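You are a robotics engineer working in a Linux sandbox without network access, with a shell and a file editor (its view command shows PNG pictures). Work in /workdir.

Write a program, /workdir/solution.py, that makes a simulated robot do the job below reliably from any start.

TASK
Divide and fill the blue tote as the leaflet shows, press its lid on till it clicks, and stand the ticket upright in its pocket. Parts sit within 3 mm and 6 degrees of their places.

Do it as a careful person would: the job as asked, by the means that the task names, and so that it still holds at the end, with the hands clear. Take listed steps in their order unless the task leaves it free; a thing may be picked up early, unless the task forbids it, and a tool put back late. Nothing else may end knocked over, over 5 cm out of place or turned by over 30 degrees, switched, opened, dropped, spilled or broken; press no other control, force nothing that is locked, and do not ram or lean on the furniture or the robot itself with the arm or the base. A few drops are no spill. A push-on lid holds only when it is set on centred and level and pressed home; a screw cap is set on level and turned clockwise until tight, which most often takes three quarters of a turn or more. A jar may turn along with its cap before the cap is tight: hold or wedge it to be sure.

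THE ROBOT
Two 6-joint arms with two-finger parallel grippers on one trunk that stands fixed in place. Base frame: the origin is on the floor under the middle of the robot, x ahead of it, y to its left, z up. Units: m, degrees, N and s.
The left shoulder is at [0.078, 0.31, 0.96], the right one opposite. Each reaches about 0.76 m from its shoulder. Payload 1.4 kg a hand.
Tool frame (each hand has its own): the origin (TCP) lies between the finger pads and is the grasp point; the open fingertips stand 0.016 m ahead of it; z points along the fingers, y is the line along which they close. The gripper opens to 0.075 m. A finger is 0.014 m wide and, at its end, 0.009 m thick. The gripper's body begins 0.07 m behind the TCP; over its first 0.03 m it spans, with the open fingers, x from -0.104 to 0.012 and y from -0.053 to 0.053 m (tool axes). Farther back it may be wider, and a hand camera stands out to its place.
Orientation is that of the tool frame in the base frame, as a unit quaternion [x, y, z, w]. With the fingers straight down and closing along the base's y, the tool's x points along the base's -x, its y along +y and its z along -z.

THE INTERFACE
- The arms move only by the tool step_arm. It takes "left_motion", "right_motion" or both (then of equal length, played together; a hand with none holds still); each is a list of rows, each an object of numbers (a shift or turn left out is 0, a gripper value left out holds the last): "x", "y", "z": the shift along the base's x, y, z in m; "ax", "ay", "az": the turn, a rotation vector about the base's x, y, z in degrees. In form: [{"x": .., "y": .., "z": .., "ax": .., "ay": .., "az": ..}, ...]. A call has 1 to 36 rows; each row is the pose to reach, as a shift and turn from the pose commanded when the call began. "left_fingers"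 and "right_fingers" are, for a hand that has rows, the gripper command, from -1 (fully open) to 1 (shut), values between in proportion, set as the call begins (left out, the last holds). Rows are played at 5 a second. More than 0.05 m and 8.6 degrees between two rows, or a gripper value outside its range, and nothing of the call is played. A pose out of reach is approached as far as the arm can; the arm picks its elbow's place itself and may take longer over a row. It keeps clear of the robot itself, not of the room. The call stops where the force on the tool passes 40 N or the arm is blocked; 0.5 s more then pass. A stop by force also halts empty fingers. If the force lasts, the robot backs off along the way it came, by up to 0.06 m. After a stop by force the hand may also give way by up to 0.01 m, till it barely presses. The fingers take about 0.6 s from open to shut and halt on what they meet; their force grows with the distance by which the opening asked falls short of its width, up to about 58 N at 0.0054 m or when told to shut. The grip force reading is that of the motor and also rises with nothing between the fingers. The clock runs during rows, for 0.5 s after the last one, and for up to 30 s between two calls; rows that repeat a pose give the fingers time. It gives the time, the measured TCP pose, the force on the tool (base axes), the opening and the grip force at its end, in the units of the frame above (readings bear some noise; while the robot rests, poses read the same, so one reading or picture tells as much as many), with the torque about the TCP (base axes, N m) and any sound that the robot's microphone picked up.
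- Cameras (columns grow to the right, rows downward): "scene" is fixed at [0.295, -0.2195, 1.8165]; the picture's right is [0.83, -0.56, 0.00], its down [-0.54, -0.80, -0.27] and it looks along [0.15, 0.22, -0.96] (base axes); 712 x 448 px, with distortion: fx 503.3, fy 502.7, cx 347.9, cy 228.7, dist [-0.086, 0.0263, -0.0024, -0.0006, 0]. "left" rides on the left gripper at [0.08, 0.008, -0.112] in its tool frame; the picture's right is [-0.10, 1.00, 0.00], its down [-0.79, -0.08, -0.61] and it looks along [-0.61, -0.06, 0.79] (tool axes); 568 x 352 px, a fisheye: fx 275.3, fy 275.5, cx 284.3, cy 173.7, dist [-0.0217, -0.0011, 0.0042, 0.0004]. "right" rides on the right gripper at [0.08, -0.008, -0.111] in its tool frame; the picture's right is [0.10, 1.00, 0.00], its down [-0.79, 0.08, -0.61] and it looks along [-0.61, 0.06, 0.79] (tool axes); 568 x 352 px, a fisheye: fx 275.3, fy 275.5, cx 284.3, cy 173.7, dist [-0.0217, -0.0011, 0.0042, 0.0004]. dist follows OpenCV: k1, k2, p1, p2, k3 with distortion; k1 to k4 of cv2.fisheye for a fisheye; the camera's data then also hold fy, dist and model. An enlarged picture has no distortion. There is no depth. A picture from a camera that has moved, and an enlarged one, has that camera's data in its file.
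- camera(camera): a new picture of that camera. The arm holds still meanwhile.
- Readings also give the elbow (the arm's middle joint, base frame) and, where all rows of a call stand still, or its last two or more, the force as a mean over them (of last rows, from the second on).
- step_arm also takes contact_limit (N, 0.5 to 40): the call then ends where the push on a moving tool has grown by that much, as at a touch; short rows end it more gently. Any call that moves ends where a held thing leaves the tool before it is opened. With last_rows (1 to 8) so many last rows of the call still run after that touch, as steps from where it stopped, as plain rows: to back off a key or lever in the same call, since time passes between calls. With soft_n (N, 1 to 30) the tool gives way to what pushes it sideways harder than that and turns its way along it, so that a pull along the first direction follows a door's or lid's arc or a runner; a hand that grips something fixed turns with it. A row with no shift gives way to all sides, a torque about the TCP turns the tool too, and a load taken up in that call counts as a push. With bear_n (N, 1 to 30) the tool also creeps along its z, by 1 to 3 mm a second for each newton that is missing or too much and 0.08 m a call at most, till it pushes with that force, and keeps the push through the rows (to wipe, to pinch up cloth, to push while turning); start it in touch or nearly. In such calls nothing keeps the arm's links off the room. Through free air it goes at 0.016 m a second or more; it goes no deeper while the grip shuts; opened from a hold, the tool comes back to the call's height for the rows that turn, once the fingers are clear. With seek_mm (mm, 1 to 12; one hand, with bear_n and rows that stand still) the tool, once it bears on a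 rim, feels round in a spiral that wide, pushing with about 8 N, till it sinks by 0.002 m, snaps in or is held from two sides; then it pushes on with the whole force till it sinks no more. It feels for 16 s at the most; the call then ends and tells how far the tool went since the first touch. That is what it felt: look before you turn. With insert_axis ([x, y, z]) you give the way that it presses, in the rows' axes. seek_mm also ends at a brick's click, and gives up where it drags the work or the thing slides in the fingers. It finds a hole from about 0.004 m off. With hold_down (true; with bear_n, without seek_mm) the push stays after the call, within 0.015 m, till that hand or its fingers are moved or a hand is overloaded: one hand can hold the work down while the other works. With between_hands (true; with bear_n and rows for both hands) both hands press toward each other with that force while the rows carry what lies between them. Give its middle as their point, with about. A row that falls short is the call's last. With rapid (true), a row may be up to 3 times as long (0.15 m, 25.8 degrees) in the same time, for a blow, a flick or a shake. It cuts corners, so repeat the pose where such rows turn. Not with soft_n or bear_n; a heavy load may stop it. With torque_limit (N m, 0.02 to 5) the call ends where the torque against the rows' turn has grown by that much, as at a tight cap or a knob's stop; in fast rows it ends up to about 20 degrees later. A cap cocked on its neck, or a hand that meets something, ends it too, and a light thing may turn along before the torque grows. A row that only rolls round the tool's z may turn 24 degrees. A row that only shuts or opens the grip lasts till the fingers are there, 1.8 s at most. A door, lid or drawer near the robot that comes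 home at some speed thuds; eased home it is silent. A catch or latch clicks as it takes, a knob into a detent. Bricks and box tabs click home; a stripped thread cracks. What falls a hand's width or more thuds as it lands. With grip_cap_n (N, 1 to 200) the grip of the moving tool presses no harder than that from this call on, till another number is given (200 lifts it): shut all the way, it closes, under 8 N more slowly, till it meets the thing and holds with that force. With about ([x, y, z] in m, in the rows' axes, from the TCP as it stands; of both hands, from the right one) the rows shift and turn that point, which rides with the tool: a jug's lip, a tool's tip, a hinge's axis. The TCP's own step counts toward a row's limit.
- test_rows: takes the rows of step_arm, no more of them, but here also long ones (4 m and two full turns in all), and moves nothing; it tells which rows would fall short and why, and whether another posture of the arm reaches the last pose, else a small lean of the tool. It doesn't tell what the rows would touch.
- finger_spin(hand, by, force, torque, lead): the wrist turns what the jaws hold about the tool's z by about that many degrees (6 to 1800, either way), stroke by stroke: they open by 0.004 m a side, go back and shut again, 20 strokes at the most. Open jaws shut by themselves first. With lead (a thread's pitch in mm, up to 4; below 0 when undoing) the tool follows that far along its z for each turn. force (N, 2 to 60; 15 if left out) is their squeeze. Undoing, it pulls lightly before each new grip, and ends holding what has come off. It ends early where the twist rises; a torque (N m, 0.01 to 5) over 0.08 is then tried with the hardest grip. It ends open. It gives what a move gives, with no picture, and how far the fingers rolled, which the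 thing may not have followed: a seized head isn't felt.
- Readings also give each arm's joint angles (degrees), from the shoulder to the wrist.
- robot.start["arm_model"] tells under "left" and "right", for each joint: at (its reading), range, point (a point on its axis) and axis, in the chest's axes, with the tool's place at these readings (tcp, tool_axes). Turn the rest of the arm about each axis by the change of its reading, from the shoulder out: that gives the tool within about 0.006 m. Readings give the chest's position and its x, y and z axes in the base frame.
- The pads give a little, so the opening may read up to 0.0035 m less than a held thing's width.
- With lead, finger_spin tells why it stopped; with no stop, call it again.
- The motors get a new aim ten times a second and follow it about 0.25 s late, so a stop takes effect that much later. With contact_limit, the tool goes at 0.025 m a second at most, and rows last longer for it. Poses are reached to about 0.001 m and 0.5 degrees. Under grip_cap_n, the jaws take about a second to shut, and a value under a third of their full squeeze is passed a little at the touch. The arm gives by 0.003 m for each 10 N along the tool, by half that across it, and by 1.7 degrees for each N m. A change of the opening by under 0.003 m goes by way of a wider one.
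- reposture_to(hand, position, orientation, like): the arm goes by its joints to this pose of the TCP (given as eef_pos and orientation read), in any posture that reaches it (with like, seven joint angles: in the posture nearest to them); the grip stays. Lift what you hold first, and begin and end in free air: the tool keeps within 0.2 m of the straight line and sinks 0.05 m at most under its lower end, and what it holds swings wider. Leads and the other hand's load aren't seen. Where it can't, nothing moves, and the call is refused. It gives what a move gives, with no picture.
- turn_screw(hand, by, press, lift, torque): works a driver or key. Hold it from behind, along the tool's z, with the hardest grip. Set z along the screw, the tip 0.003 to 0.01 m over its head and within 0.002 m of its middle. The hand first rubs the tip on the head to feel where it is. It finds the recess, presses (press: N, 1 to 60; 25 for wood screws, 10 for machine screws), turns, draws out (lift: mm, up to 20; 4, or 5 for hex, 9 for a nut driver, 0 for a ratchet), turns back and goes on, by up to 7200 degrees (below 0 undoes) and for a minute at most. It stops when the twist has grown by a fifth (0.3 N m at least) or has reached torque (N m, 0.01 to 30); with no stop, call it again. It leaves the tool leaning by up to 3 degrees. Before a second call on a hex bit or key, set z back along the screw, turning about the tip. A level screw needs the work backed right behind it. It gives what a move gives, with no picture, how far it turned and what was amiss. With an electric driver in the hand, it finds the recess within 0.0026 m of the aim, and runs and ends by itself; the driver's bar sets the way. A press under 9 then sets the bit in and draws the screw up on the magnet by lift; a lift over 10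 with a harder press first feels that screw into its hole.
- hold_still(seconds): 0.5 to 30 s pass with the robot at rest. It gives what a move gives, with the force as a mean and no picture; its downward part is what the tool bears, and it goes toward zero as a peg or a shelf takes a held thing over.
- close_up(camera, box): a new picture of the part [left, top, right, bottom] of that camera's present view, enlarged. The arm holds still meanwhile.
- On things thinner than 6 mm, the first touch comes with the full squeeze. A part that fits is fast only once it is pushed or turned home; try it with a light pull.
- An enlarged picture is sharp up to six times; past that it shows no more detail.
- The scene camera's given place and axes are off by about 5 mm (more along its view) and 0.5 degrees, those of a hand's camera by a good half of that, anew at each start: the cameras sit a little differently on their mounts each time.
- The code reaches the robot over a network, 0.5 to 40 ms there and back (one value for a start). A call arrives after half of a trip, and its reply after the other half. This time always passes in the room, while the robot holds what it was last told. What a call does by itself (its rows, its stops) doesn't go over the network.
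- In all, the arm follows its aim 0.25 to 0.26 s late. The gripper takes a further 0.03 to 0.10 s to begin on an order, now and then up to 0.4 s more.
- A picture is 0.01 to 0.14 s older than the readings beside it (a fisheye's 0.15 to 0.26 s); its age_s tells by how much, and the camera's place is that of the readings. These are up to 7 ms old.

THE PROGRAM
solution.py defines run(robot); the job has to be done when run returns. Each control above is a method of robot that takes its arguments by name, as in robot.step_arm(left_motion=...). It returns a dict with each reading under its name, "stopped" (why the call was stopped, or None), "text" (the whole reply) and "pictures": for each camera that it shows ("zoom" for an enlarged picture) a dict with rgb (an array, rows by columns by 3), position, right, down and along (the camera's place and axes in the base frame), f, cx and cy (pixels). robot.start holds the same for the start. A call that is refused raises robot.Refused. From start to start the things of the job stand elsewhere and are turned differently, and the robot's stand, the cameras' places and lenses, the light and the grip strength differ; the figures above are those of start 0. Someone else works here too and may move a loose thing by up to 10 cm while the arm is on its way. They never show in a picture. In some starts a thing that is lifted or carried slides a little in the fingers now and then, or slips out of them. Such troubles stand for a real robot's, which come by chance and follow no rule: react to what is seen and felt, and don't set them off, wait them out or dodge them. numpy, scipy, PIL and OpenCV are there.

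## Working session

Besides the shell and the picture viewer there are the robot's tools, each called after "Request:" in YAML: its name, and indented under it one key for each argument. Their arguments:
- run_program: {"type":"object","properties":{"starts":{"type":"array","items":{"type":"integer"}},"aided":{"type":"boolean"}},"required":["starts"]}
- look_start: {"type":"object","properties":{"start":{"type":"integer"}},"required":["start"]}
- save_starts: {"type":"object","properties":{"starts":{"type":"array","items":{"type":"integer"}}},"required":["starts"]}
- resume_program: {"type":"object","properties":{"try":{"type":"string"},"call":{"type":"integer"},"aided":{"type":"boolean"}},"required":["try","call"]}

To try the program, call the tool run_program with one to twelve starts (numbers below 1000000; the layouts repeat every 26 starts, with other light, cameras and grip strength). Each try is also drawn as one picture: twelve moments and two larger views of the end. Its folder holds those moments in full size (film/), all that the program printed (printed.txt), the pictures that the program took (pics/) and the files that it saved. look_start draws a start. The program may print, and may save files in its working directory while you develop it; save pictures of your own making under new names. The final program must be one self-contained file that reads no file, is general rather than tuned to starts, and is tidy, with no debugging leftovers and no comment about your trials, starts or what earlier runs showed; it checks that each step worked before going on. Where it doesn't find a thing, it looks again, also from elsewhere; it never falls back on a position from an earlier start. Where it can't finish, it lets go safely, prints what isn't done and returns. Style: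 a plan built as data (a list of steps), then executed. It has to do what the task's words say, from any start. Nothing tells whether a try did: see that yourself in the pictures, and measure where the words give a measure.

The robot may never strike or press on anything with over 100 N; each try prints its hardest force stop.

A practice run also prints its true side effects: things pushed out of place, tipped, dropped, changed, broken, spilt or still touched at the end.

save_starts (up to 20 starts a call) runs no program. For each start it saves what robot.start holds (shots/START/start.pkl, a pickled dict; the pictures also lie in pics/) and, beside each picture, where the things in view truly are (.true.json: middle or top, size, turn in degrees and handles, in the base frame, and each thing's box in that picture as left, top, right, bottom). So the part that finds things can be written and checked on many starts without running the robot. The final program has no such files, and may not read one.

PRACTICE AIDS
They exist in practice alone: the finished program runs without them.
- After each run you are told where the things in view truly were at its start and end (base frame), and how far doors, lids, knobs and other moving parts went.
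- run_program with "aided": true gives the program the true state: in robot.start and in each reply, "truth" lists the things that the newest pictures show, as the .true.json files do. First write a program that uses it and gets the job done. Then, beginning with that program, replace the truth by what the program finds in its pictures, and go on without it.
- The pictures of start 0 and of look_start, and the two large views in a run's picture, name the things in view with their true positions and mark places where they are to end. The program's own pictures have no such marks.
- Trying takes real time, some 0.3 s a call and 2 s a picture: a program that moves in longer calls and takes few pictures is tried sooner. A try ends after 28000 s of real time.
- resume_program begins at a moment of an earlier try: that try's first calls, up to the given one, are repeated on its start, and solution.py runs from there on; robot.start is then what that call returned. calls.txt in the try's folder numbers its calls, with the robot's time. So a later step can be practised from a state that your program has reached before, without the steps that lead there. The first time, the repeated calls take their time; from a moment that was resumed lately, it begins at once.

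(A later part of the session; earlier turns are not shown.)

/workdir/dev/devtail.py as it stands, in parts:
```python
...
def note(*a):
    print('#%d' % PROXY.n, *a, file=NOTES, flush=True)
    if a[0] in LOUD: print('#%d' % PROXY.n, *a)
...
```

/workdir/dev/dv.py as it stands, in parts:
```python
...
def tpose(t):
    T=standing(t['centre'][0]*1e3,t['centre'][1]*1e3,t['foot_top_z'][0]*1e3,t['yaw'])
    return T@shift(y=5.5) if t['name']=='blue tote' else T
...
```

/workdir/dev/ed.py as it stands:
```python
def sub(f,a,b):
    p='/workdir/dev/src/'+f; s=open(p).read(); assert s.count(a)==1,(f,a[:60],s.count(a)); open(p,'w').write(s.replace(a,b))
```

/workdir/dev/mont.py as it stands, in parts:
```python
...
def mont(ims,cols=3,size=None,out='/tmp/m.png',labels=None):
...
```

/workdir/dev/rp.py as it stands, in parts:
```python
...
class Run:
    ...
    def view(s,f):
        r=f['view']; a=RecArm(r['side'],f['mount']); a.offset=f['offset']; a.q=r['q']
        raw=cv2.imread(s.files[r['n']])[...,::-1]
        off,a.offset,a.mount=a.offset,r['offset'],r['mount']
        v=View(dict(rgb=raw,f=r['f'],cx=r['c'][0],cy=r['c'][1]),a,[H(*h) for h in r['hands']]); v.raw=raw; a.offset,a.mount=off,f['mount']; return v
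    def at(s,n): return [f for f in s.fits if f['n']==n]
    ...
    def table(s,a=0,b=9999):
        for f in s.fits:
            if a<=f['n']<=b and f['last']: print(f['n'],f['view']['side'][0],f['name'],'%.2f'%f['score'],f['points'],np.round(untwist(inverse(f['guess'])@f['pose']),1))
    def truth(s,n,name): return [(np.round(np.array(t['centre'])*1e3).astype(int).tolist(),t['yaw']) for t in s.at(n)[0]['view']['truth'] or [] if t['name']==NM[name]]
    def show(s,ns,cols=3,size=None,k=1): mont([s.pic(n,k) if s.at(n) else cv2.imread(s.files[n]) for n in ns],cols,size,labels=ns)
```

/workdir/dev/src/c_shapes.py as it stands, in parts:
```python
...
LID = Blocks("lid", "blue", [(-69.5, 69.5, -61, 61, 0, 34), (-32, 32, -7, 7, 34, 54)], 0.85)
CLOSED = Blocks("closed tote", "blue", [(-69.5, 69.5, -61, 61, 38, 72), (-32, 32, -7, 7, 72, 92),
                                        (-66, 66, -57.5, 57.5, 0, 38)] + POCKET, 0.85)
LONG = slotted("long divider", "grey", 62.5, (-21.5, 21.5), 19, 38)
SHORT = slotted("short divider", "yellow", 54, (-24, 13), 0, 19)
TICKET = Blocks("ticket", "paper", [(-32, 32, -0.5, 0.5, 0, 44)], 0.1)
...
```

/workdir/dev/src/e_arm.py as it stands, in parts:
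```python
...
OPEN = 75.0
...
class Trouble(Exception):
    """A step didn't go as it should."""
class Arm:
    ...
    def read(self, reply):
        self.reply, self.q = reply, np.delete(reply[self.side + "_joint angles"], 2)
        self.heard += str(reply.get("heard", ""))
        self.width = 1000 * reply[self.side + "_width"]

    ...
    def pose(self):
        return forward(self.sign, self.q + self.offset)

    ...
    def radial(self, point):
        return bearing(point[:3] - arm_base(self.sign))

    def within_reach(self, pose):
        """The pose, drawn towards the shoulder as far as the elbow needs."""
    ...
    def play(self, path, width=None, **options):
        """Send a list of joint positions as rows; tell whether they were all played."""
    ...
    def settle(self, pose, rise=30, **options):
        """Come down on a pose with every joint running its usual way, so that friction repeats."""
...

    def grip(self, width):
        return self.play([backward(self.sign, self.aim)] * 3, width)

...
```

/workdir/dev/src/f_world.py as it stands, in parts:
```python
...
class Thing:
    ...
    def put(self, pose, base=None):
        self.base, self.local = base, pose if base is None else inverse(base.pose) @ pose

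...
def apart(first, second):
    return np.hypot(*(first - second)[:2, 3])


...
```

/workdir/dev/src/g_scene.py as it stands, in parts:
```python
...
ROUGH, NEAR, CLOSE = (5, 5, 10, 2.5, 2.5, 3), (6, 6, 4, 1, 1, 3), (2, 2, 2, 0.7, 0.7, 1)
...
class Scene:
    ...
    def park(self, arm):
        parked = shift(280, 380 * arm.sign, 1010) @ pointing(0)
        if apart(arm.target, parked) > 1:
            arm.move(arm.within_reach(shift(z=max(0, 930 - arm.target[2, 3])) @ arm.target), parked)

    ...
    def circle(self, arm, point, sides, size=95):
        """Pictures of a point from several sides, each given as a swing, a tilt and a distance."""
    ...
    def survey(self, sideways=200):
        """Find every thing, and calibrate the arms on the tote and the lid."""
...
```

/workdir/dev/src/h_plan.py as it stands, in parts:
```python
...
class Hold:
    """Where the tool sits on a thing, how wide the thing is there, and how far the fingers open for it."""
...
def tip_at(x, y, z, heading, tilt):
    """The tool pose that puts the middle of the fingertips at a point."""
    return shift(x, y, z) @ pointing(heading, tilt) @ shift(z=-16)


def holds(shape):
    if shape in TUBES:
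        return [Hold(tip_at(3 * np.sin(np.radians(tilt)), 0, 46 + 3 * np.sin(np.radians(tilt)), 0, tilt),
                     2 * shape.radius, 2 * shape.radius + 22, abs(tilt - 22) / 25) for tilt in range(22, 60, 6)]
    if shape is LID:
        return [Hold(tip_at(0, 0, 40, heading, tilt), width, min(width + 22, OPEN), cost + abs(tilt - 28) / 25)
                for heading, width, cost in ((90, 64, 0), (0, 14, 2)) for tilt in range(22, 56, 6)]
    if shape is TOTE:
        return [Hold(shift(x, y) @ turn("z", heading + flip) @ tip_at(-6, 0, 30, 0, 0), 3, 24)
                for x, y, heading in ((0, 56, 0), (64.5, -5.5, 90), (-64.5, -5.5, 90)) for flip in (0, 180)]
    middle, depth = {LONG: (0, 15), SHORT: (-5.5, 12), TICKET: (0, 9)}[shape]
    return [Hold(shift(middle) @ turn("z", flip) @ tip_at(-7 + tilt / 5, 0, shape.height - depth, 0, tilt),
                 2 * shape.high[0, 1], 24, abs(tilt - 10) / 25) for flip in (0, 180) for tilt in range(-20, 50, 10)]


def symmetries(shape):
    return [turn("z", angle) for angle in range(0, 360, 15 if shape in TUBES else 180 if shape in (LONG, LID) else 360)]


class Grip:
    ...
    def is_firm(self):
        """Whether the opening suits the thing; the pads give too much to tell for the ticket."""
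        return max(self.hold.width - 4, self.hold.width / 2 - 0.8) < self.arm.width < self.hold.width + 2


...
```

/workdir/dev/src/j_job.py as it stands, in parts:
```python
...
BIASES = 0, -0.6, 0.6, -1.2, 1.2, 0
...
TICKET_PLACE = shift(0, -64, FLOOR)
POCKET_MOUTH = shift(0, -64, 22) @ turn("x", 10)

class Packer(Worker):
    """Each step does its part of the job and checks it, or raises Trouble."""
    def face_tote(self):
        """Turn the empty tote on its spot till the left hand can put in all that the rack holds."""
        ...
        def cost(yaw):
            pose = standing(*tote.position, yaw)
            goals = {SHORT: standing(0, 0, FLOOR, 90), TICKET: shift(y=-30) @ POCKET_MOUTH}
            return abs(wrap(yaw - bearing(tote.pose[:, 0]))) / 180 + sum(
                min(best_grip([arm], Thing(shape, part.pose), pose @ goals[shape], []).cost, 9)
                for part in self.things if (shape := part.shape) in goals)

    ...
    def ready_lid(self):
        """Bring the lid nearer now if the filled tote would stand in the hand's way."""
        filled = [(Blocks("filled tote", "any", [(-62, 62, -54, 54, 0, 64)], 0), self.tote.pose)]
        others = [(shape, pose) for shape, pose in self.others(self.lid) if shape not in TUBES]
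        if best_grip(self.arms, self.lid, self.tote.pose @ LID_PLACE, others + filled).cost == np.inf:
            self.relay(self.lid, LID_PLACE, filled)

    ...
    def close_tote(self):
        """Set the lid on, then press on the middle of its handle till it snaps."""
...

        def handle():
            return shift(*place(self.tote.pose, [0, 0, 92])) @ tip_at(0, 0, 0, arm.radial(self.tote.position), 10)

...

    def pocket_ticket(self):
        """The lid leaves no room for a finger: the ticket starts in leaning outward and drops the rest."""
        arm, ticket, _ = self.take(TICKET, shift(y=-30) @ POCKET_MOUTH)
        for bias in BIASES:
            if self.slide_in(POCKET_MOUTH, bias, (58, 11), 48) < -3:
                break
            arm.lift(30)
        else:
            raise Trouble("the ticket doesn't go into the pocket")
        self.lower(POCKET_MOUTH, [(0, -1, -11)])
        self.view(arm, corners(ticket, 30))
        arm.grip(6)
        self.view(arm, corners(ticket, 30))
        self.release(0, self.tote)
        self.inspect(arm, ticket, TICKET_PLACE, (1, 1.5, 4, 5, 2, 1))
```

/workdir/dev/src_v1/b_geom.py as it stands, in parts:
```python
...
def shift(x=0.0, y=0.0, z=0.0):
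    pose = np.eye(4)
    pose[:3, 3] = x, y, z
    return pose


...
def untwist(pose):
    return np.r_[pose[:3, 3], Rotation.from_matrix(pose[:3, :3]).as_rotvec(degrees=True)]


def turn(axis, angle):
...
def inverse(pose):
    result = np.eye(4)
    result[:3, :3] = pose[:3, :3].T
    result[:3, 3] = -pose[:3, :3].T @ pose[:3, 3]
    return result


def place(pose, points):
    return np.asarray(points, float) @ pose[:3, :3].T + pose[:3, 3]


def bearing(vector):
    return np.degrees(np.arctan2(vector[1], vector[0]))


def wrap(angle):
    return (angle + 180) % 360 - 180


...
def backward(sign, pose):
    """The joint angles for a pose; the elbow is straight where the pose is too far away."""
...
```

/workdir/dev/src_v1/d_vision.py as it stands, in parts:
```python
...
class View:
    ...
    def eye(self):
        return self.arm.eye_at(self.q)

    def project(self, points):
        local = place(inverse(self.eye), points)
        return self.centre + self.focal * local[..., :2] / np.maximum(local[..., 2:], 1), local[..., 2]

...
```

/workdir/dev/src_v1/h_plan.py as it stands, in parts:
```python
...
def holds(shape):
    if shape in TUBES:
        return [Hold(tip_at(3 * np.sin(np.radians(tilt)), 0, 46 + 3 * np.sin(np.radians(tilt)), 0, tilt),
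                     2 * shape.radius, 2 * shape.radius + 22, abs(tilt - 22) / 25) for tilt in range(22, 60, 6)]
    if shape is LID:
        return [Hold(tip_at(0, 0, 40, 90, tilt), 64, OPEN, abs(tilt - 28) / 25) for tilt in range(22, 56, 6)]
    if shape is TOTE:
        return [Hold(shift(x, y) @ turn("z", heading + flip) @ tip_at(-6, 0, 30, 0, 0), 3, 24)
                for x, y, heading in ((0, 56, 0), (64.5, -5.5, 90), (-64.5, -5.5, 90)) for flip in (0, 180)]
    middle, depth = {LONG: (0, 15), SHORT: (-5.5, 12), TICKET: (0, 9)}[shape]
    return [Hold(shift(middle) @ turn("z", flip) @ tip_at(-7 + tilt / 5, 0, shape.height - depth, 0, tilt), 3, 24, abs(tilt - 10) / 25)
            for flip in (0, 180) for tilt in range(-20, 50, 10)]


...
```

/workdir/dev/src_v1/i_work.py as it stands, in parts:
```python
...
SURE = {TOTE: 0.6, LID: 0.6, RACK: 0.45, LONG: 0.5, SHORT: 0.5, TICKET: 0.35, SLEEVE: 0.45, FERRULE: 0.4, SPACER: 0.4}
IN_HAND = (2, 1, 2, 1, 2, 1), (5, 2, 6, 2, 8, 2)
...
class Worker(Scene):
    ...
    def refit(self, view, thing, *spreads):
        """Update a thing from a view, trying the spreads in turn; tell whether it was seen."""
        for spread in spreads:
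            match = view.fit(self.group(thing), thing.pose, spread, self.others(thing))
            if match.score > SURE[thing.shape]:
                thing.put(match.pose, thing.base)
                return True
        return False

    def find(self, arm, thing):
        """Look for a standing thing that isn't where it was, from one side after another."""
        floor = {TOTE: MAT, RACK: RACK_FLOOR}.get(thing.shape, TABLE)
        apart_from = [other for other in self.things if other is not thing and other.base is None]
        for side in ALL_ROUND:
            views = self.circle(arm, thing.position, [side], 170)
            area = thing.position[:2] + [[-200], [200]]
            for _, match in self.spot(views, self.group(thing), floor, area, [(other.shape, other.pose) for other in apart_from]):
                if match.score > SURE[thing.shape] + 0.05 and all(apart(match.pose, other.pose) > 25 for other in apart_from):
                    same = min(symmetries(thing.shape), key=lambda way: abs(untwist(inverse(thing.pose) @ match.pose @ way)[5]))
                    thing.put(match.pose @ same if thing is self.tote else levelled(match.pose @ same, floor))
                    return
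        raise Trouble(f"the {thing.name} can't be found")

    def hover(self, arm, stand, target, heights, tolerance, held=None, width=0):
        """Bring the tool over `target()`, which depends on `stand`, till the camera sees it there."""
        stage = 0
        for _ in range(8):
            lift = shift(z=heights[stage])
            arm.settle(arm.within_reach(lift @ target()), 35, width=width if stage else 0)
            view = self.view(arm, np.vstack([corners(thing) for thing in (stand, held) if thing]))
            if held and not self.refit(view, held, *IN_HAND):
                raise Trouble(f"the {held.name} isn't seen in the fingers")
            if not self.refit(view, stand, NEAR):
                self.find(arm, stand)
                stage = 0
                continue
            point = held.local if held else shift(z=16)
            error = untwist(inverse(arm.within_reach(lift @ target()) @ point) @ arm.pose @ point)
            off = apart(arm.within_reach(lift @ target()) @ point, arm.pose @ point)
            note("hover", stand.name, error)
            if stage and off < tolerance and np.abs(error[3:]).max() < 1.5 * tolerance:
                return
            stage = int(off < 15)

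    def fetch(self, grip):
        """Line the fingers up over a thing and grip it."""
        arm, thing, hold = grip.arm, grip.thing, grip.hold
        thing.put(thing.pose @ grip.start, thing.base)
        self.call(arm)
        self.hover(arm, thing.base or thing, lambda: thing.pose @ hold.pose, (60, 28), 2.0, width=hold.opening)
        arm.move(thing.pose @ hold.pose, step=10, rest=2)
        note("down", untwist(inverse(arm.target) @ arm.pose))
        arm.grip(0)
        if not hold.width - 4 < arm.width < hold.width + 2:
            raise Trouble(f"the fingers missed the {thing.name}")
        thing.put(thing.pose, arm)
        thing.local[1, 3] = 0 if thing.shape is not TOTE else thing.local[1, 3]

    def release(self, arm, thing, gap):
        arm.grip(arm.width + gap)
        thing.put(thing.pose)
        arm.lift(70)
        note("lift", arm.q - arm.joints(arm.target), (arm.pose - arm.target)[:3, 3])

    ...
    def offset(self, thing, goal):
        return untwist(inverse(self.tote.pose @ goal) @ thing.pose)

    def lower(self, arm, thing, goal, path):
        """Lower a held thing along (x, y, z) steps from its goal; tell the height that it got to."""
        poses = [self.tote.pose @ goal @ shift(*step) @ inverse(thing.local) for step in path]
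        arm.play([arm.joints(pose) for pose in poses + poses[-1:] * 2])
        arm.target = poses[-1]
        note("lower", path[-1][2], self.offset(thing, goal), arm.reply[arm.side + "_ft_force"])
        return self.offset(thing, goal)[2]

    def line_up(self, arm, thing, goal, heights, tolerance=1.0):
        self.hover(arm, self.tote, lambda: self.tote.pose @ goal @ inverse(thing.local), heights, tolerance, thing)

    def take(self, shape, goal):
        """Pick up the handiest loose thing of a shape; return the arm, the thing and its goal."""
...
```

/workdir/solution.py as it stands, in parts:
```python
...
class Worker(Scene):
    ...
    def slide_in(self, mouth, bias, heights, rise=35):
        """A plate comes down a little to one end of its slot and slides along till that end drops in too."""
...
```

Request:
run_program:
  starts: [14,12]
  aided: true

```text
start 14: the program ran to its end; ended at 274 s after 138 calls; force stops 0; side effects: pt ticket is still touched; picture: runs/021_start14/film.png
truly, at the start (base frame, m): blue tote middle [0.372, -0.007, 0.765], turned 89.0 degrees; long divider middle [0.372, 0.239, 0.765], turned -87.0 degrees; short divider middle [0.448, 0.243, 0.765], turned -87.0 degrees; long divider middle [0.41, 0.241, 0.765], turned -87.0 degrees; short divider middle [0.486, 0.245, 0.765], turned -87.0 degrees; blacked spacer tube middle [0.311, 0.14, 0.77], turned -178.0 degrees; blacked spacer tube middle [0.364, -0.26, 0.77], turned 132.0 degrees; blacked spacer tube middle [0.569, -0.312, 0.77], turned 119.0 degrees; grooved chrome ferrule middle [0.657, -0.237, 0.77], turned -59.0 degrees; grooved chrome ferrule middle [0.305, -0.162, 0.77], turned 143.0 degrees; grooved chrome ferrule middle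 [0.438, -0.3, 0.77], turned 68.0 degrees; anodised grip sleeve middle [0.481, -0.363, 0.77], turned -178.0 degrees; anodised grip sleeve middle [0.537, -0.14, 0.77], turned 5.0 degrees; anodised grip sleeve middle [0.366, -0.17, 0.77], turned 155.0 degrees; batch ticket middle [0.334, 0.238, 0.768], turned -87.0 degrees; tote lid middle [0.544, -0.01, 0.767], turned -90.0 degrees
truly, at the end (base frame, m): blue tote middle [0.361, -0.008, 0.765], turned -58.0 degrees; long divider middle [0.372, 0.239, 0.765], turned -87.0 degrees; short divider middle [0.448, 0.243, 0.765], turned -87.0 degrees; long divider middle [0.41, 0.241, 0.765], turned -87.0 degrees; short divider middle [0.486, 0.245, 0.765], turned -87.0 degrees; blacked spacer tube middle [0.311, 0.14, 0.77], turned -178.0 degrees; blacked spacer tube middle [0.364, -0.26, 0.77], turned 132.0 degrees; blacked spacer tube middle [0.569, -0.312, 0.77], turned 119.0 degrees; grooved chrome ferrule middle [0.657, -0.237, 0.77], turned -59.0 degrees; grooved chrome ferrule middle [0.305, -0.162, 0.77], turned 143.0 degrees; grooved chrome ferrule middle [0.438, -0.3, 0.77], turned 68.0 degrees; anodised grip sleeve middle [0.481, -0.363, 0.77], turned -178.0 degrees; anodised grip sleeve middle [0.537, -0.14, 0.77], turned 5.0 degrees; anodised grip sleeve middle [0.366, -0.17, 0.77], turned 155.0 degrees; batch ticket middle [0.311, -0.045, 0.811], turned -59.0 degrees; tote lid middle [0.366, -0.005, 0.808], turned -58.0 degrees
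#33 YAW 88.59481643562198 -60.430319656561785 [np.float64(9.979990073928743), np.float64(10.30475556167916)]
#40 width 2.5
#47 TAKE lid right 28 2.5
#58 width 63.1
#66 lower -3 [ 0.   0.5 -0.7 -0.2 -0.3 -0.1] [-0.7, 0.1, 3.4]
#74 press 30 [-0.5  1.5  1. ] [1.7, 0.2, 15.0]
  #75 None ['heard: snap']
#75 press 42 [ 0.1  1.1 -0.2] [0.0, 0.3, 18.4]
#76 press 54 [-0.9  1.2 -1. ] [-2.0, -2.6, 21.0]
#78 TAKE ticket left 10 2.8
#86 width 0.0
#95 lower -8 [-1.4  0.5  1.4  0.   0.2  0.1] [-1.6, 2.2, 4.8]
#107 lower -8 [-2.1  0.7  2.2  0.1  0.1  0. ] [-1.4, 0.1, 6.6]
#113 lower -8 [-0.2  4.8 12.6  0.9  0.1 -0.1] [-1.0, -1.5, 13.7]
#121 lower -8 [-1.2  0.4  2.1 -0.   0.1 -0.2] [-1.0, 2.5, 6.9]
#129 lower -8 [ 1.2  4.4 12.9  0.6 -0.1 -0.1] [-1.6, -1.1, 13.7]
#137 lower -8 [-1.   5.7 11.9  1.1  0.3  0. ] [-2.0, -0.1, 14.7]
Traceback (most recent call last):
  File "solution.py", line 1249, in run
    try: main(PROXY)
         ~~~~^^^^^^^
  File "solution.py", line 1254, in main
    w=Packer(robot); w.survey(); w.face_tote(); w.ready_lid(); w.close_tote(); save(w); w.pocket_ticket()
                                                                                        ~~~~~~~~~~~~~~~^^
  File "solution.py", line 1192, in pocket_ticket
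    raise Trouble("the ticket doesn't go into the pocket")
<run_path>.Trouble: the ticket doesn't go into the pocket
calls 138 time 273.8

start 12: the program ran to its end; ended at 102 s after 44 calls; force stops 0; side effects: none; picture: runs/021_start12/film.png
truly, at the start (base frame, m): blue tote middle [0.36, 0.116, 0.765], turned -164.0 degrees; long divider middle [0.432, 0.399, 0.765], turned -124.0 degrees; short divider middle [0.494, 0.356, 0.765], turned -124.0 degrees; long divider middle [0.463, 0.377, 0.765], turned -124.0 degrees; short divider middle [0.526, 0.334, 0.765], turned -124.0 degrees; blacked spacer tube middle [0.314, -0.184, 0.77], turned 171.0 degrees; blacked spacer tube middle [0.407, -0.211, 0.77], turned 147.0 degrees; blacked spacer tube middle [0.517, -0.151, 0.77], turned 7.0 degrees; grooved chrome ferrule middle [0.335, -0.002, 0.77], turned 100.0 degrees; grooved chrome ferrule middle [0.299, -0.128, 0.77], turned -50.0 degrees; grooved chrome ferrule middle [0.534, -0.038, 0.77], turned 54.0 degrees; anodised grip sleeve middle [0.405, -0.035, 0.77], turned 18.0 degrees; anodised grip sleeve middle [0.474, -0.067, 0.77], turned -24.0 degrees; anodised grip sleeve middle [0.544, 0.028, 0.77], turned -121.0 degrees; batch ticket middle [0.4, 0.42, 0.768], turned -124.0 degrees; tote lid middle [0.547, 0.141, 0.767], turned -88.0 degrees
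truly, at the end (base frame, m): blue tote middle [0.386, 0.143, 0.765], turned -167.0 degrees; long divider middle [0.432, 0.399, 0.765], turned -124.0 degrees; short divider middle [0.494, 0.356, 0.765], turned -124.0 degrees; long divider middle [0.463, 0.377, 0.765], turned -124.0 degrees; short divider middle [0.526, 0.334, 0.765], turned -124.0 degrees; blacked spacer tube middle [0.314, -0.184, 0.77], turned 171.0 degrees; blacked spacer tube middle [0.407, -0.211, 0.77], turned 147.0 degrees; blacked spacer tube middle [0.517, -0.151, 0.77], turned 7.0 degrees; grooved chrome ferrule middle [0.335, -0.002, 0.77], turned 100.0 degrees; grooved chrome ferrule middle [0.299, -0.128, 0.77], turned -50.0 degrees; grooved chrome ferrule middle [0.534, -0.038, 0.77], turned 54.0 degrees; anodised grip sleeve middle [0.405, -0.035, 0.77], turned 18.0 degrees; anodised grip sleeve middle [0.474, -0.067, 0.77], turned -24.0 degrees; anodised grip sleeve middle [0.544, 0.028, 0.77], turned -121.0 degrees; batch ticket middle [0.4, 0.42, 0.768], turned -124.0 degrees; tote lid middle [0.547, 0.141, 0.767], turned -88.0 degrees
#33 YAW -161.54598102565595 133.8928876383994 [np.float64(16.384585559831628), np.float64(8.818885494958776)]
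#39 FOUND tote [-31.5 -19.3  -0.2   0.2  -0.2 176.5]
Traceback (most recent call last):
  File "solution.py", line 1083, in face_tote
    self.turn_tote(arm, angle)
    ~~~~~~~~~~~~~~^^^^^^^^^^^^
  File "solution.py", line 1096, in turn_tote
    self.fetch(Grip(0, arm, tote, hold, np.eye(4), np.eye(4)))
    ~~~~~~~~~~^^^^^^^^^^^^^^^^^^^^^^^^^^^^^^^^^^^^^^^^^^^^^^^^
  File "solution.py", line 940, in fetch
    raise Trouble(f"the {thing.name} has been moved")
<run_path>.Trouble: the tote has been moved
calls 44 time 101.8
```

```bash
cd /workdir/dev; sed -n '/TAKE ticket/,$p' ../runs/021_start14/notes.txt | grep -v miss | cut -c1-110; cat > a.py <<'E'
from rp import *
r=Run('021_start14'); r.table(80,108)
for n in (84,90,92,94,106): 
    if r.at(n): print(n,r.truth(n,'ticket'),r.truth(n,'tote'))
r.show([n for n in r.files if 82<n<99][:6],3)
E
python3 a.py && echo OK
```

```text
#78 TAKE ticket left 10 2.8
#82 hover rack [ 3.2  3.   3.9 -1.1 -0.2 -0.3]
#84 hover rack [ 1.8 -0.3 -0.1 -0.1 -0.  -0.2]
#85 down [-0.2  1.  -3.4 -0.2 -0.  -0.1]
#86 width 0.0
#90 hover tote [-5.6  0.9  5.3 -0.5  0.5  0.3]
#92 hover tote [ 2.3 -0.4 -1.2  0.1  0.1  0.3]
#94 hover tote [-0.3 -0.6 -0.9  0.   0.1 -0. ]
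#95 lower -8 [-1.4  0.5  1.4  0.   0.2  0.1] [-1.6, 2.2, 4.8]
#98 hover tote [-0.1 -0.3 -1.2 -0.3  0.3  0.3]
#100 hover tote [ 1.5 10.  38.5  3.2 -1.  -0.6]
#102 hover tote [ 1.1  2.2  3.3 -1.1 -0.2  0.4]
#104 hover tote [ 2.  -1.6 -3.3 -0.4 -0.1 -0. ]
#106 hover tote [ 0.4 -0.7 -1.6  0.1  0.1 -0.1]
#107 lower -8 [-2.1  0.7  2.2  0.1  0.1  0. ] [-1.4, 0.1, 6.6]
#110 hover tote [-1.1  1.1  0.6 -0.   0.1  1. ]
#112 hover tote [ 0.   1.4  3.2 -0.1  0.2 -0.2]
#113 lower -8 [-0.2  4.8 12.6  0.9  0.1 -0.1] [-1.0, -1.5, 13.7]
#116 hover tote [-2.   0.9 -2.3  0.3  0.1  0. ]
#118 hover tote [ 0.5 -1.5 -1.  -0.1  0.5 -0.1]
#120 hover tote [ 0.4 -0.4 -0.8 -0.1  0.1 -0.2]
#121 lower -8 [-1.2  0.4  2.1 -0.   0.1 -0.2] [-1.0, 2.5, 6.9]
#124 hover tote [-1.  -0.4 -0.8 -0.  -0.3 -0.4]
#126 hover tote [ 2.1 -2.3 -0.8  0.  -0.1 -0.2]
#128 hover tote [ 0.7  1.3  3.4 -0.   0.  -0.1]
#129 lower -8 [ 1.2  4.4 12.9  0.6 -0.1 -0.1] [-1.6, -1.1, 13.7]
#132 hover tote [-2.6  0.8 -2.8  0.3  0.1  0.9]
#134 hover tote [ 1.2  0.1  0.5  0.   0.2 -0.2]
#136 hover tote [ 0.3  1.3  3.3  0.   0.3 -0.2]
#137 lower -8 [-1.   5.7 11.9  1.1  0.3  0. ] [-2.0, -0.1, 14.7]
82 l rack 0.64 1009 [ 1.8 -1.7  1.6  0.1  0.3 -0.1]
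84 l rack 0.62 1015 [-0.2  0.4  0.3  0.  -0.  -0. ]
90 l ticket 0.86 49 [-0.5 -0.9  0.1  0.1  0.3  0.7]
90 l closed tote 0.81 527 [ 4.9 -3.  -0.1 -0.4 -0.7  0.2]
92 l ticket 0.58 48 [ 0.2 -0.1  0.1 -0.1  0.2 -0. ]
92 l closed tote 0.69 503 [ 0.6 -0.6 -0.5 -0.3 -0.2 -0. ]
94 l ticket 0.59 49 [ 0.  -0.1  0.   0.  -0.  -0.1]
94 l closed tote 0.69 489 [ 0.1 -0.   0.6  0.  -0.  -0. ]
98 l ticket 0.94 48 [-0.1  0.2 -0.1 -0.   0.1  0.2]
98 l closed tote 0.81 526 [-1.2  0.6 -0.3  0.2  0.2  0.1]
100 l ticket 1.00 25 [ 0.3  0.1  0.2  0.3  0.1 -0.1]
100 l closed tote 0.75 541 [ 0.6 -0.1 -2.2 -0.9 -0.2  0.1]
102 l ticket 0.59 48 [ 0.  -0.4  0.1 -0.6  0.3  0.1]
102 l closed tote 0.74 511 [-0.1 -0.2  2.4  0.8  0.1 -0.2]
104 l ticket 0.58 48 [ 0.2 -0.1  0.1 -0.1 -0.  -0.1]
104 l closed tote 0.71 469 [ 0.4 -0.6  0.2 -0.1 -0.1 -0.1]
106 l ticket 0.60 47 [ 0.1 -0.1  0.  -0.1 -0.1 -0.1]
106 l closed tote 0.68 497 [-0.1  0.7 -0.4  0.1  0.   0.2]
84 [([334, 238, 768], -87.0)] [([361, -8, 765], -58.0)]
90 [([306, -38, 847], -58.0)] [([361, -8, 765], -58.0)]
92 [([310, -44, 793], -58.0)] [([361, -8, 765], -58.0)]
94 [([308, -42, 794], -58.0)] [([361, -8, 765], -58.0)]
106 [([308, -41, 793], -58.0)] [([361, -8, 765], -58.0)]
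OK
```

View /tmp/m.png

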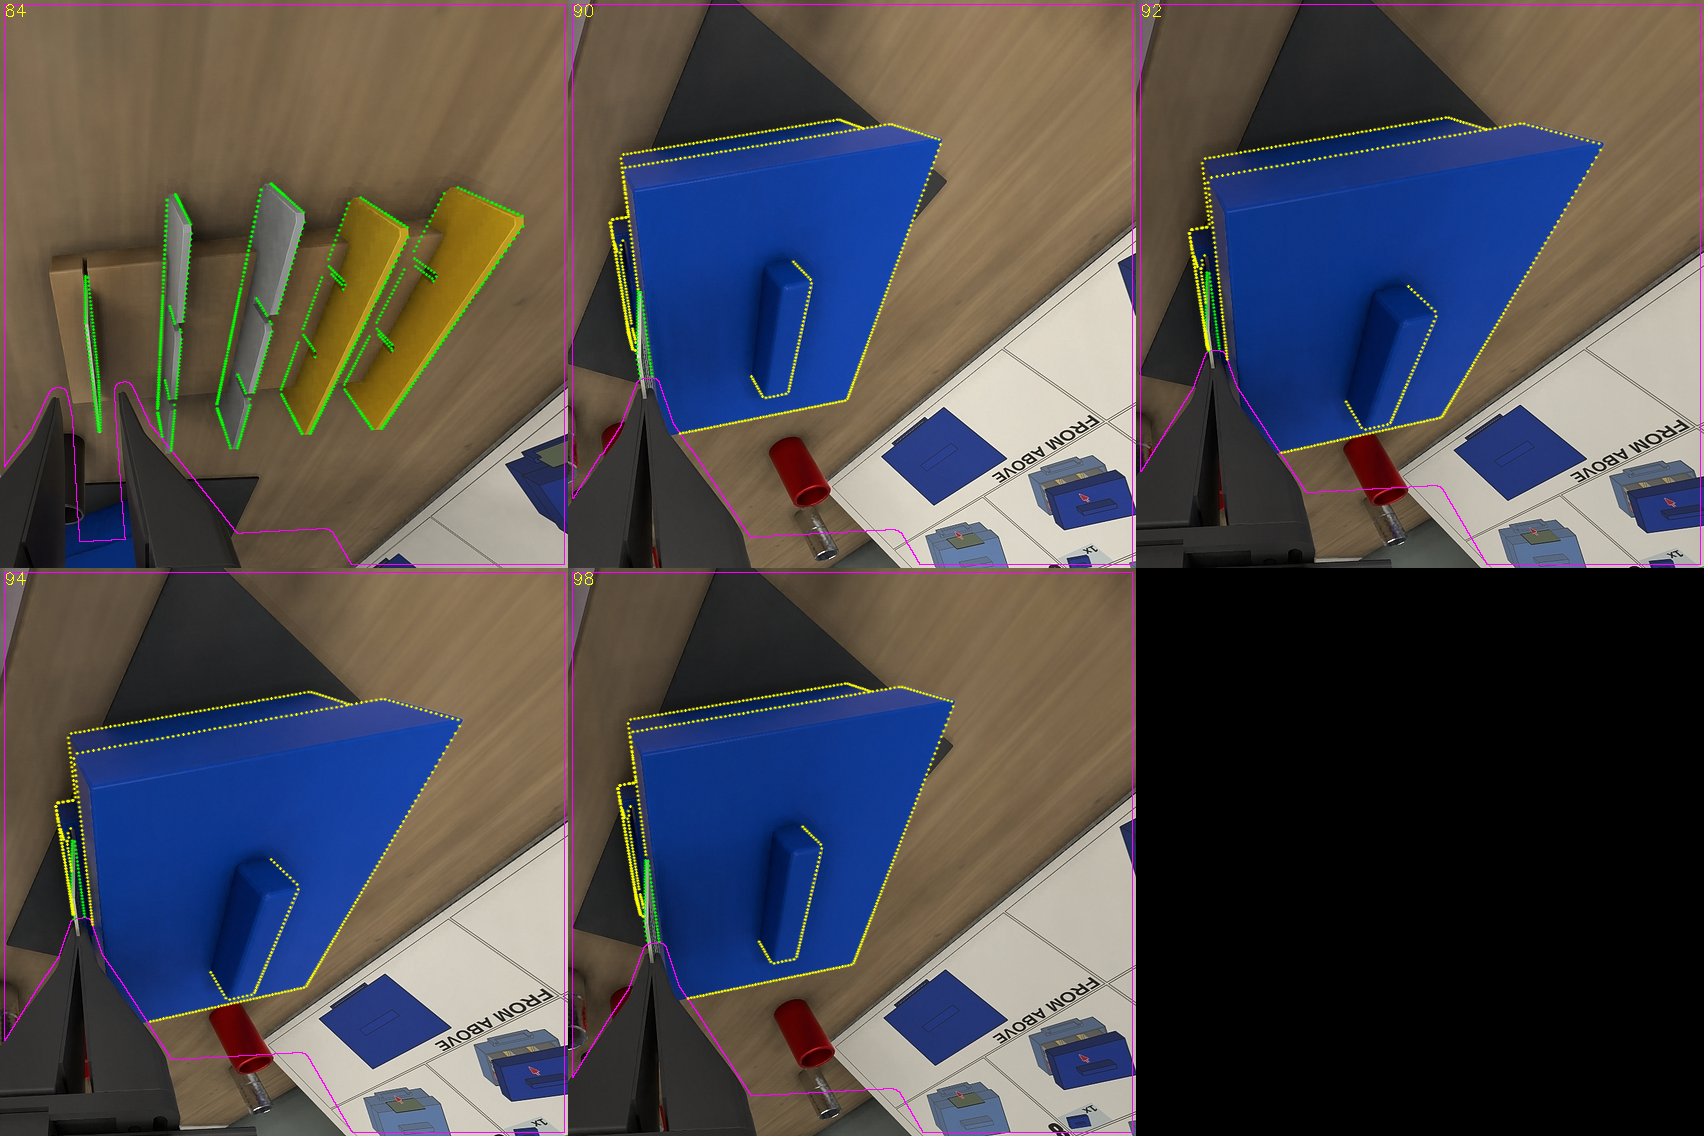

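```bash
cd /workdir/dev; cat > a.py <<'E'
from rp import *
r=Run('021_start14'); ims=[]
for n in (84,90,94,98):
    f=r.at(n)[0]; v=r.view(f); P=f['pose']@(shift(y=-76) if n==84 else np.eye(4))
    C=v.project(place(P,[(x,0,z) for x in(-32,32) for z in(0,44)]))[0]; c=C.mean(0).astype(int); k=4
    im=cv2.resize(np.ascontiguousarray(v.raw[...,::-1]),None,fx=k,fy=k,interpolation=cv2.INTER_CUBIC); im=(255*(im/255.)**.7).astype(np.uint8)
    for u in C: cv2.circle(im,tuple(((u+.5)*k).astype(int)),3,(0,0,255),-1)
    ims.append(im[(c[1]-130)*k:(c[1]+100)*k,max(0,c[0]-45)*k:(c[0]+45)*k])
mont(ims,4)
for n in [m for m in r.files if m>80 and r.at(m)]:
    F=r.at(n)
    if len(F)<2: continue
    T=F[0]['view']['truth']; tk=[t for t in T if t['name']=='batch ticket'][0]; to=tpose([t for t in T if t['name']=='blue tote'][0])
    print(n,place(inverse(to),np.array(tk['centre'])*1e3),place(inverse(F[-1]['pose'])@F[0]['pose'],[0,0,22]),tk['tilt'])
E
python3 a.py && echo OK
```

```text
90 [ -3.7  -68.04 104.  ] [ -6.26 -67.98 107.06] 9
92 [  3.5  -67.83  50.  ] [  1.23 -68.18  53.39] 10
94 [  0.75 -68.46  51.  ] [ -1.32 -68.35  53.71] 10
98 [  0.75 -68.46  97.  ] [ -1.49 -68.09 100.45] 10
100 [  0.64 -64.86  92.  ] [ -0.61 -66.07  94.09] 13
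102 [  0.11 -65.71  55.  ] [ -0.7  -65.92  58.4 ] 9
104 [  0.75 -68.46  48.  ] [  0.26 -68.81  51.13] 10
106 [ -0.1  -67.93  50.  ] [ -1.23 -68.34  52.96] 10
110 [  0.43 -67.09  99.  ] [ -1.21 -67.22 102.46] 10
112 [  0.43 -67.09  55.  ] [ -0.43 -67.02  58.1 ] 10
116 [ -3.17 -67.19  96.  ] [ -4.06 -67.08  99.56] 10
118 [ -0.63 -68.78  50.  ] [ -1.58 -69.16  53.44] 10
120 [ -0.95 -67.4   51.  ] [ -1.86 -68.14  53.85] 10
124 [  0.75 -68.46  97.  ] [ -0.67 -68.37 100.77] 10
126 [  2.44 -69.52  50.  ] [  2.08 -70.08  53.52] 10
128 [  1.81 -66.77  55.  ] [  0.78 -67.25  58.24] 10
132 [ -1.8  -66.87  96.  ] [ -3.4  -67.05  98.98] 10
134 [  1.28 -67.62  52.  ] [  0.14 -67.94  55.21] 10
136 [  0.43 -67.09  55.  ] [ -0.74 -67.16  58.17] 10
OK
```

View /tmp/m.png

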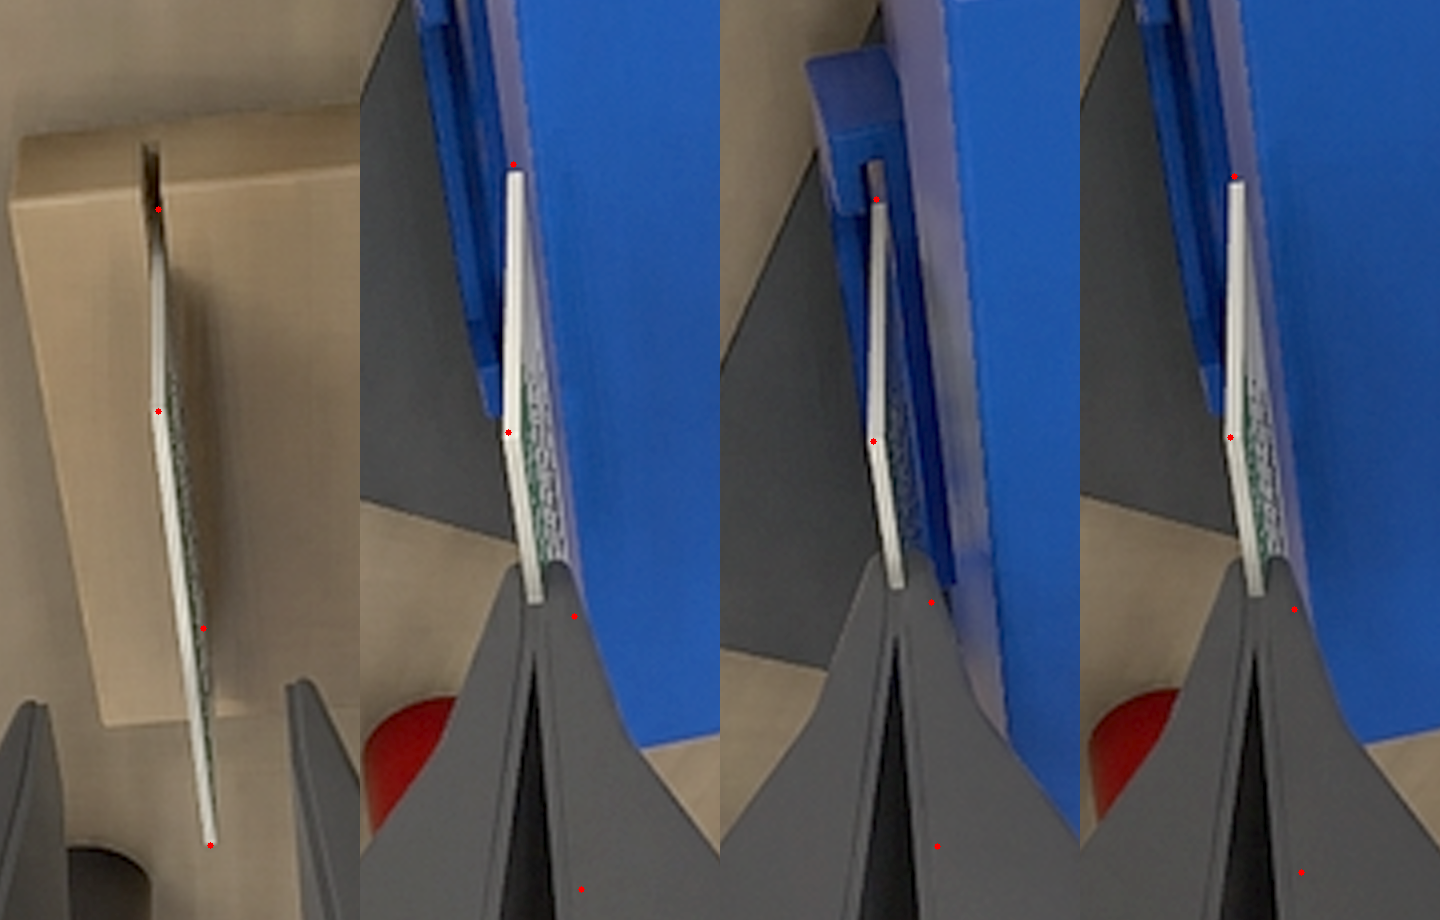

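```bash
cd /workdir/dev; cat > a.py <<'E'
from rp import *
ims=[];lab=[]
for run in ('021_start14','020_start0','021_start12','019_start3','019_start14'):
    r=Run(run); seen=set()
    for f in r.fits:
        n=f['n']
        if n in seen or not f['view']['truth']: continue
        seen.add(n); tk=[t for t in f['view']['truth'] if t['name']=='batch ticket']
        if not tk or tk[0]['centre'][2]>0.77: continue
        P=tpose(tk[0]); v=r.view(f); e=place(inverse(P),v.eye[:3,3]); s=e[1]/np.linalg.norm(e)
        b=tk[0]['box']
        if abs(s)<0.3 or (b[2]-b[0])*(b[3]-b[1])<900: continue
        c=((b[0]+b[2])//2,(b[1]+b[3])//2); im=v.raw[max(0,int(c[1])-55):int(c[1])+55,max(0,int(c[0])-55):int(c[0])+55,::-1]
        ims.append((s,np.linalg.norm(e),run,n,cv2.resize(np.ascontiguousarray(im[::-1,::-1]),(330,330),interpolation=cv2.INTER_CUBIC)))
print([(round(s,2),int(d)) for s,d,*_ in ims])
ims.sort(key=lambda x:x[0]/x[1]); ims=ims[:4]+ims[-4:]
mont([i[-1] for i in ims],4,labels=['%.2f'%i[0] for i in ims])
E
python3 a.py && echo OK
```

```text
Traceback (most recent call last):
  File "/workdir/dev/a.py", line 11, in <module>
    b=tk[0]['box']
      ~~~~~^^^^^^^
KeyError: 'box'
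```

```bash
cd /workdir/dev; sed -i "s/        b=tk\[0\]\['box'\]/        if not f['last'] and 0: continue\n        c=v.project(place(P,[0,0,25]))[0]/; s/        if abs(s)<0.3 or .*/        if abs(s)<0.3 or not v.shows(place(P,[[0,0,25]]))[0] or min(c)<56: continue/; s/c=((b\[0\]+b\[2\])\/\/2,(b\[1\]+b\[3\])\/\/2); //" a.py; python3 a.py && echo OK
```

```text
[(np.float64(-0.46), 428), (np.float64(-0.38), 470), (np.float64(-0.49), 596), (np.float64(-0.38), 400), (np.float64(-0.45), 423), (np.float64(-0.37), 468), (np.float64(-0.46), 375), (np.float64(-0.48), 356), (np.float64(-0.48), 360), (np.float64(-0.48), 359), (np.float64(-0.48), 358), (np.float64(-0.48), 357), (np.float64(-0.44), 379), (np.float64(-0.34), 377), (np.float64(-0.36), 364), (np.float64(-0.36), 366), (np.float64(-0.31), 400), (np.float64(-0.39), 400), (np.float64(-0.31), 397), (np.float64(0.39), 234), (np.float64(0.46), 215), (np.float64(0.3), 197), (np.float64(0.31), 198), (np.float64(0.54), 259), (np.float64(0.6), 234), (np.float64(0.64), 283), (np.float64(0.69), 260), (np.float64(-0.3), 338), (np.float64(-0.3), 337), (np.float64(-0.31), 339), (np.float64(-0.31), 337), (np.float64(-0.32), 337), (np.float64(-0.32), 336), (np.float64(-0.32), 339), (np.float64(-0.32), 339), (np.float64(-0.32), 338), (np.float64(-0.31), 344), (np.float64(-0.33), 335), (np.float64(-0.32), 333), (np.float64(0.37), 238), (np.float64(0.4), 216), (np.float64(0.48), 266), (np.float64(0.51), 237), (np.float64(0.55), 283), (np.float64(0.63), 257)]
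OK
```

View /tmp/m.png

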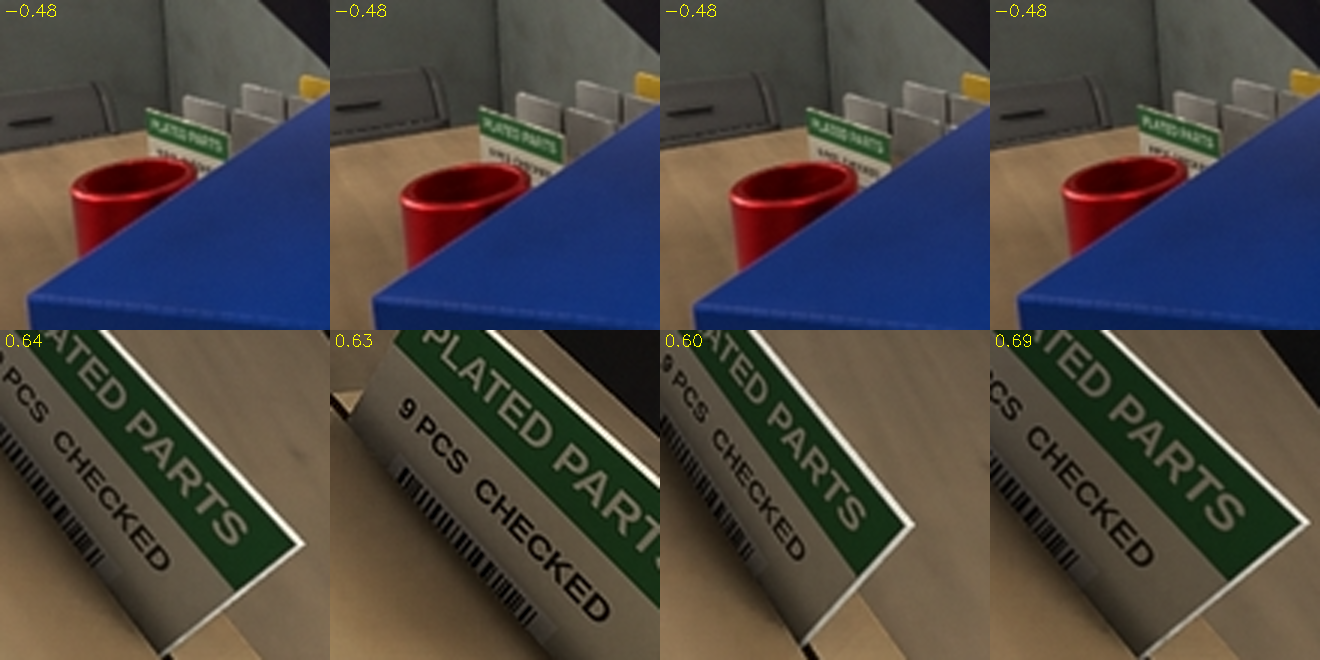

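```bash
cd /workdir/dev; cat > a.py <<'E'
from ed import sub
sub('h_plan.py','''    middle, depth = {LONG: (0, 15), SHORT: (-5.5, 12), TICKET: (0, 9)}[shape]
''','''    if shape is TICKET:
        return [Hold(tip_at(0, 2.5, 33, 90, 0), 64, OPEN)]
    middle, depth = (0, 15) if shape is LONG else (-5.5, 12)
''')
sub('h_plan.py','''                 2 * shape.high[0, 1], 24, abs''','''                 3, 24, abs''')
sub('h_plan.py','180 if shape in (LONG, LID) else','180 if shape in (LONG, LID, TICKET) else')
sub('h_plan.py','''        """Whether the opening suits the thing; the pads give too much to tell for the ticket."""
        return max(self.hold.width - 4, self.hold.width / 2 - 0.8) <''','''        """Whether the opening suits the thing, the pads giving a little."""
        return max(self.hold.width - 4, 0.7) <''')
sub('e_arm.py','''    def grip(self, width):
        return self.play([backward(self.sign, self.aim)] * 3, width)''','''    def grip(self, width, force=200):
        self.play([backward(self.sign, self.aim)] * (3 if force == 200 else 7), width, grip_cap_n=force)''')
sub('i_work.py','''        arm.grip(0)
''','''        arm.grip(0, 15 if thing.shape is TICKET else 200)
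''')
sub('i_work.py','''            if match.score > SURE[thing.shape]:
''','''            if match.score > SURE[thing.shape] and match.points > 60:
''')
sub('i_work.py','''                    same = min(symmetries(thing.shape), key=lambda way''','''                    ways = symmetries(LID if thing is self.tote else thing.shape)
                    same = min(ways, key=lambda way''')
sub('i_work.py','''till the camera sees it there."""
        stage = 0
        for _ in range(8):
            lift = shift(z=heights[stage])
            arm.settle(arm.within_reach(lift @ target()), rise, width=width if stage or held else 0)
''','''till the camera sees it there."""
        stage = 0
        for _ in range(8):
            arm.settle(arm.within_reach(target(heights[stage])), rise, width=width if stage or held else 0)
''')
sub('i_work.py','''            if held and not self.refit(view, held, *IN_HAND):
''','''            if held and not (self.grip.is_firm() and (self.refit(view, held, *IN_HAND) or stage)):
''')
sub('i_work.py','''            error = untwist(inverse(arm.within_reach(lift @ target()) @ point) @ arm.pose @ point)
            off = apart(arm.within_reach(lift @ target()) @ point, arm.pose @ point)
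''','''            wanted, reached = arm.within_reach(target(heights[stage])) @ point, arm.pose @ point
            error, off = untwist(inverse(wanted) @ reached), apart(wanted, reached)
''')
sub('i_work.py','Bring the tool over `target()`, which','Bring the tool to `target(height)`, which')
sub('i_work.py','lambda: thing.pose @ hold.pose, (60','lambda z: shift(z=z) @ thing.pose @ hold.pose, (60')
sub('i_work.py','lambda: self.tote.pose @ goal @ inverse(thing.local), heights','lambda z: self.tote.pose @ goal @ shift(z=z) @ inverse(thing.local), heights')
sub('j_job.py','''        def handle():
            return shift(*place(self.tote.pose, [0, 0, 92]))''','''        def handle(z=0):
            return shift(*place(self.tote.pose, [0, 0, 92 + z]))''')
sub('j_job.py','shift(0, -64, 22) @ turn("x", 10)','shift(0, -64.2, 22) @ turn("x", 8)')
sub('j_job.py','''TICKET: shift(y=-30) @ POCKET_MOUTH}''','''TICKET: POCKET_MOUTH}''')
sub('j_job.py','''pose @ goals[shape], []).cost, 9)''','''pose @ goals[shape], [(CLOSED, pose)] * (shape is TICKET)).cost, 9)''')
s=open('src/j_job.py').read(); i=s.index('    def pocket_ticket')
open('src/j_job.py','w').write(s[:i]+'''    def pocket_ticket(self):
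        """The ticket is held by its edges and leans outward, so that the fingers pass the lid."""
        arm, ticket, mouth = self.take(TICKET, POCKET_MOUTH)
        for bias in BIASES:
            if self.slide_in(mouth, bias, (60, 11), 60) < -3.5:
                break
            arm.lift(30)
        else:
            raise Trouble("the ticket doesn't go into the pocket")
        self.lower(mouth, [(0, 0, -13)])
        self.release(20, self.tote)
        ticket.put(self.tote.pose @ TICKET_PLACE, self.tote)
        side = np.sign(wrap(bearing(self.tote.pose[:, 1]) - arm.radial(ticket.position)))
        for view in self.circle(arm, ticket.position, [(60 * side, 20, 230), (35 * side, 30, 230), (80 * side, 30, 200)]):
            note("PLACED", self.refit(view, self.tote, NEAR), self.refit(view, ticket, (1, 1.5, 4, 5, 2, 1)), self.offset(ticket, TICKET_PLACE),
                 [t["tilt"] for t in view.truth or [] if "ticket" in t["name"]])
''')
E
python3 a.py; cat > x13.py <<'E'
LOUD=('TROUBLE','YAW','PLACED','lower','TAKE','width','FOUND','RELAY')
def main(robot):
    w=Packer(robot); w.survey()
    try: w.face_tote()
    except Trouble as t: note('TROUBLE',t); w.face_tote()
    w.ready_lid(); w.close_tote(); w.pocket_ticket(); w.park(w.left); w.park(w.right)
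E
sh build.sh x13.py
```

```text
1260 solution.py
```

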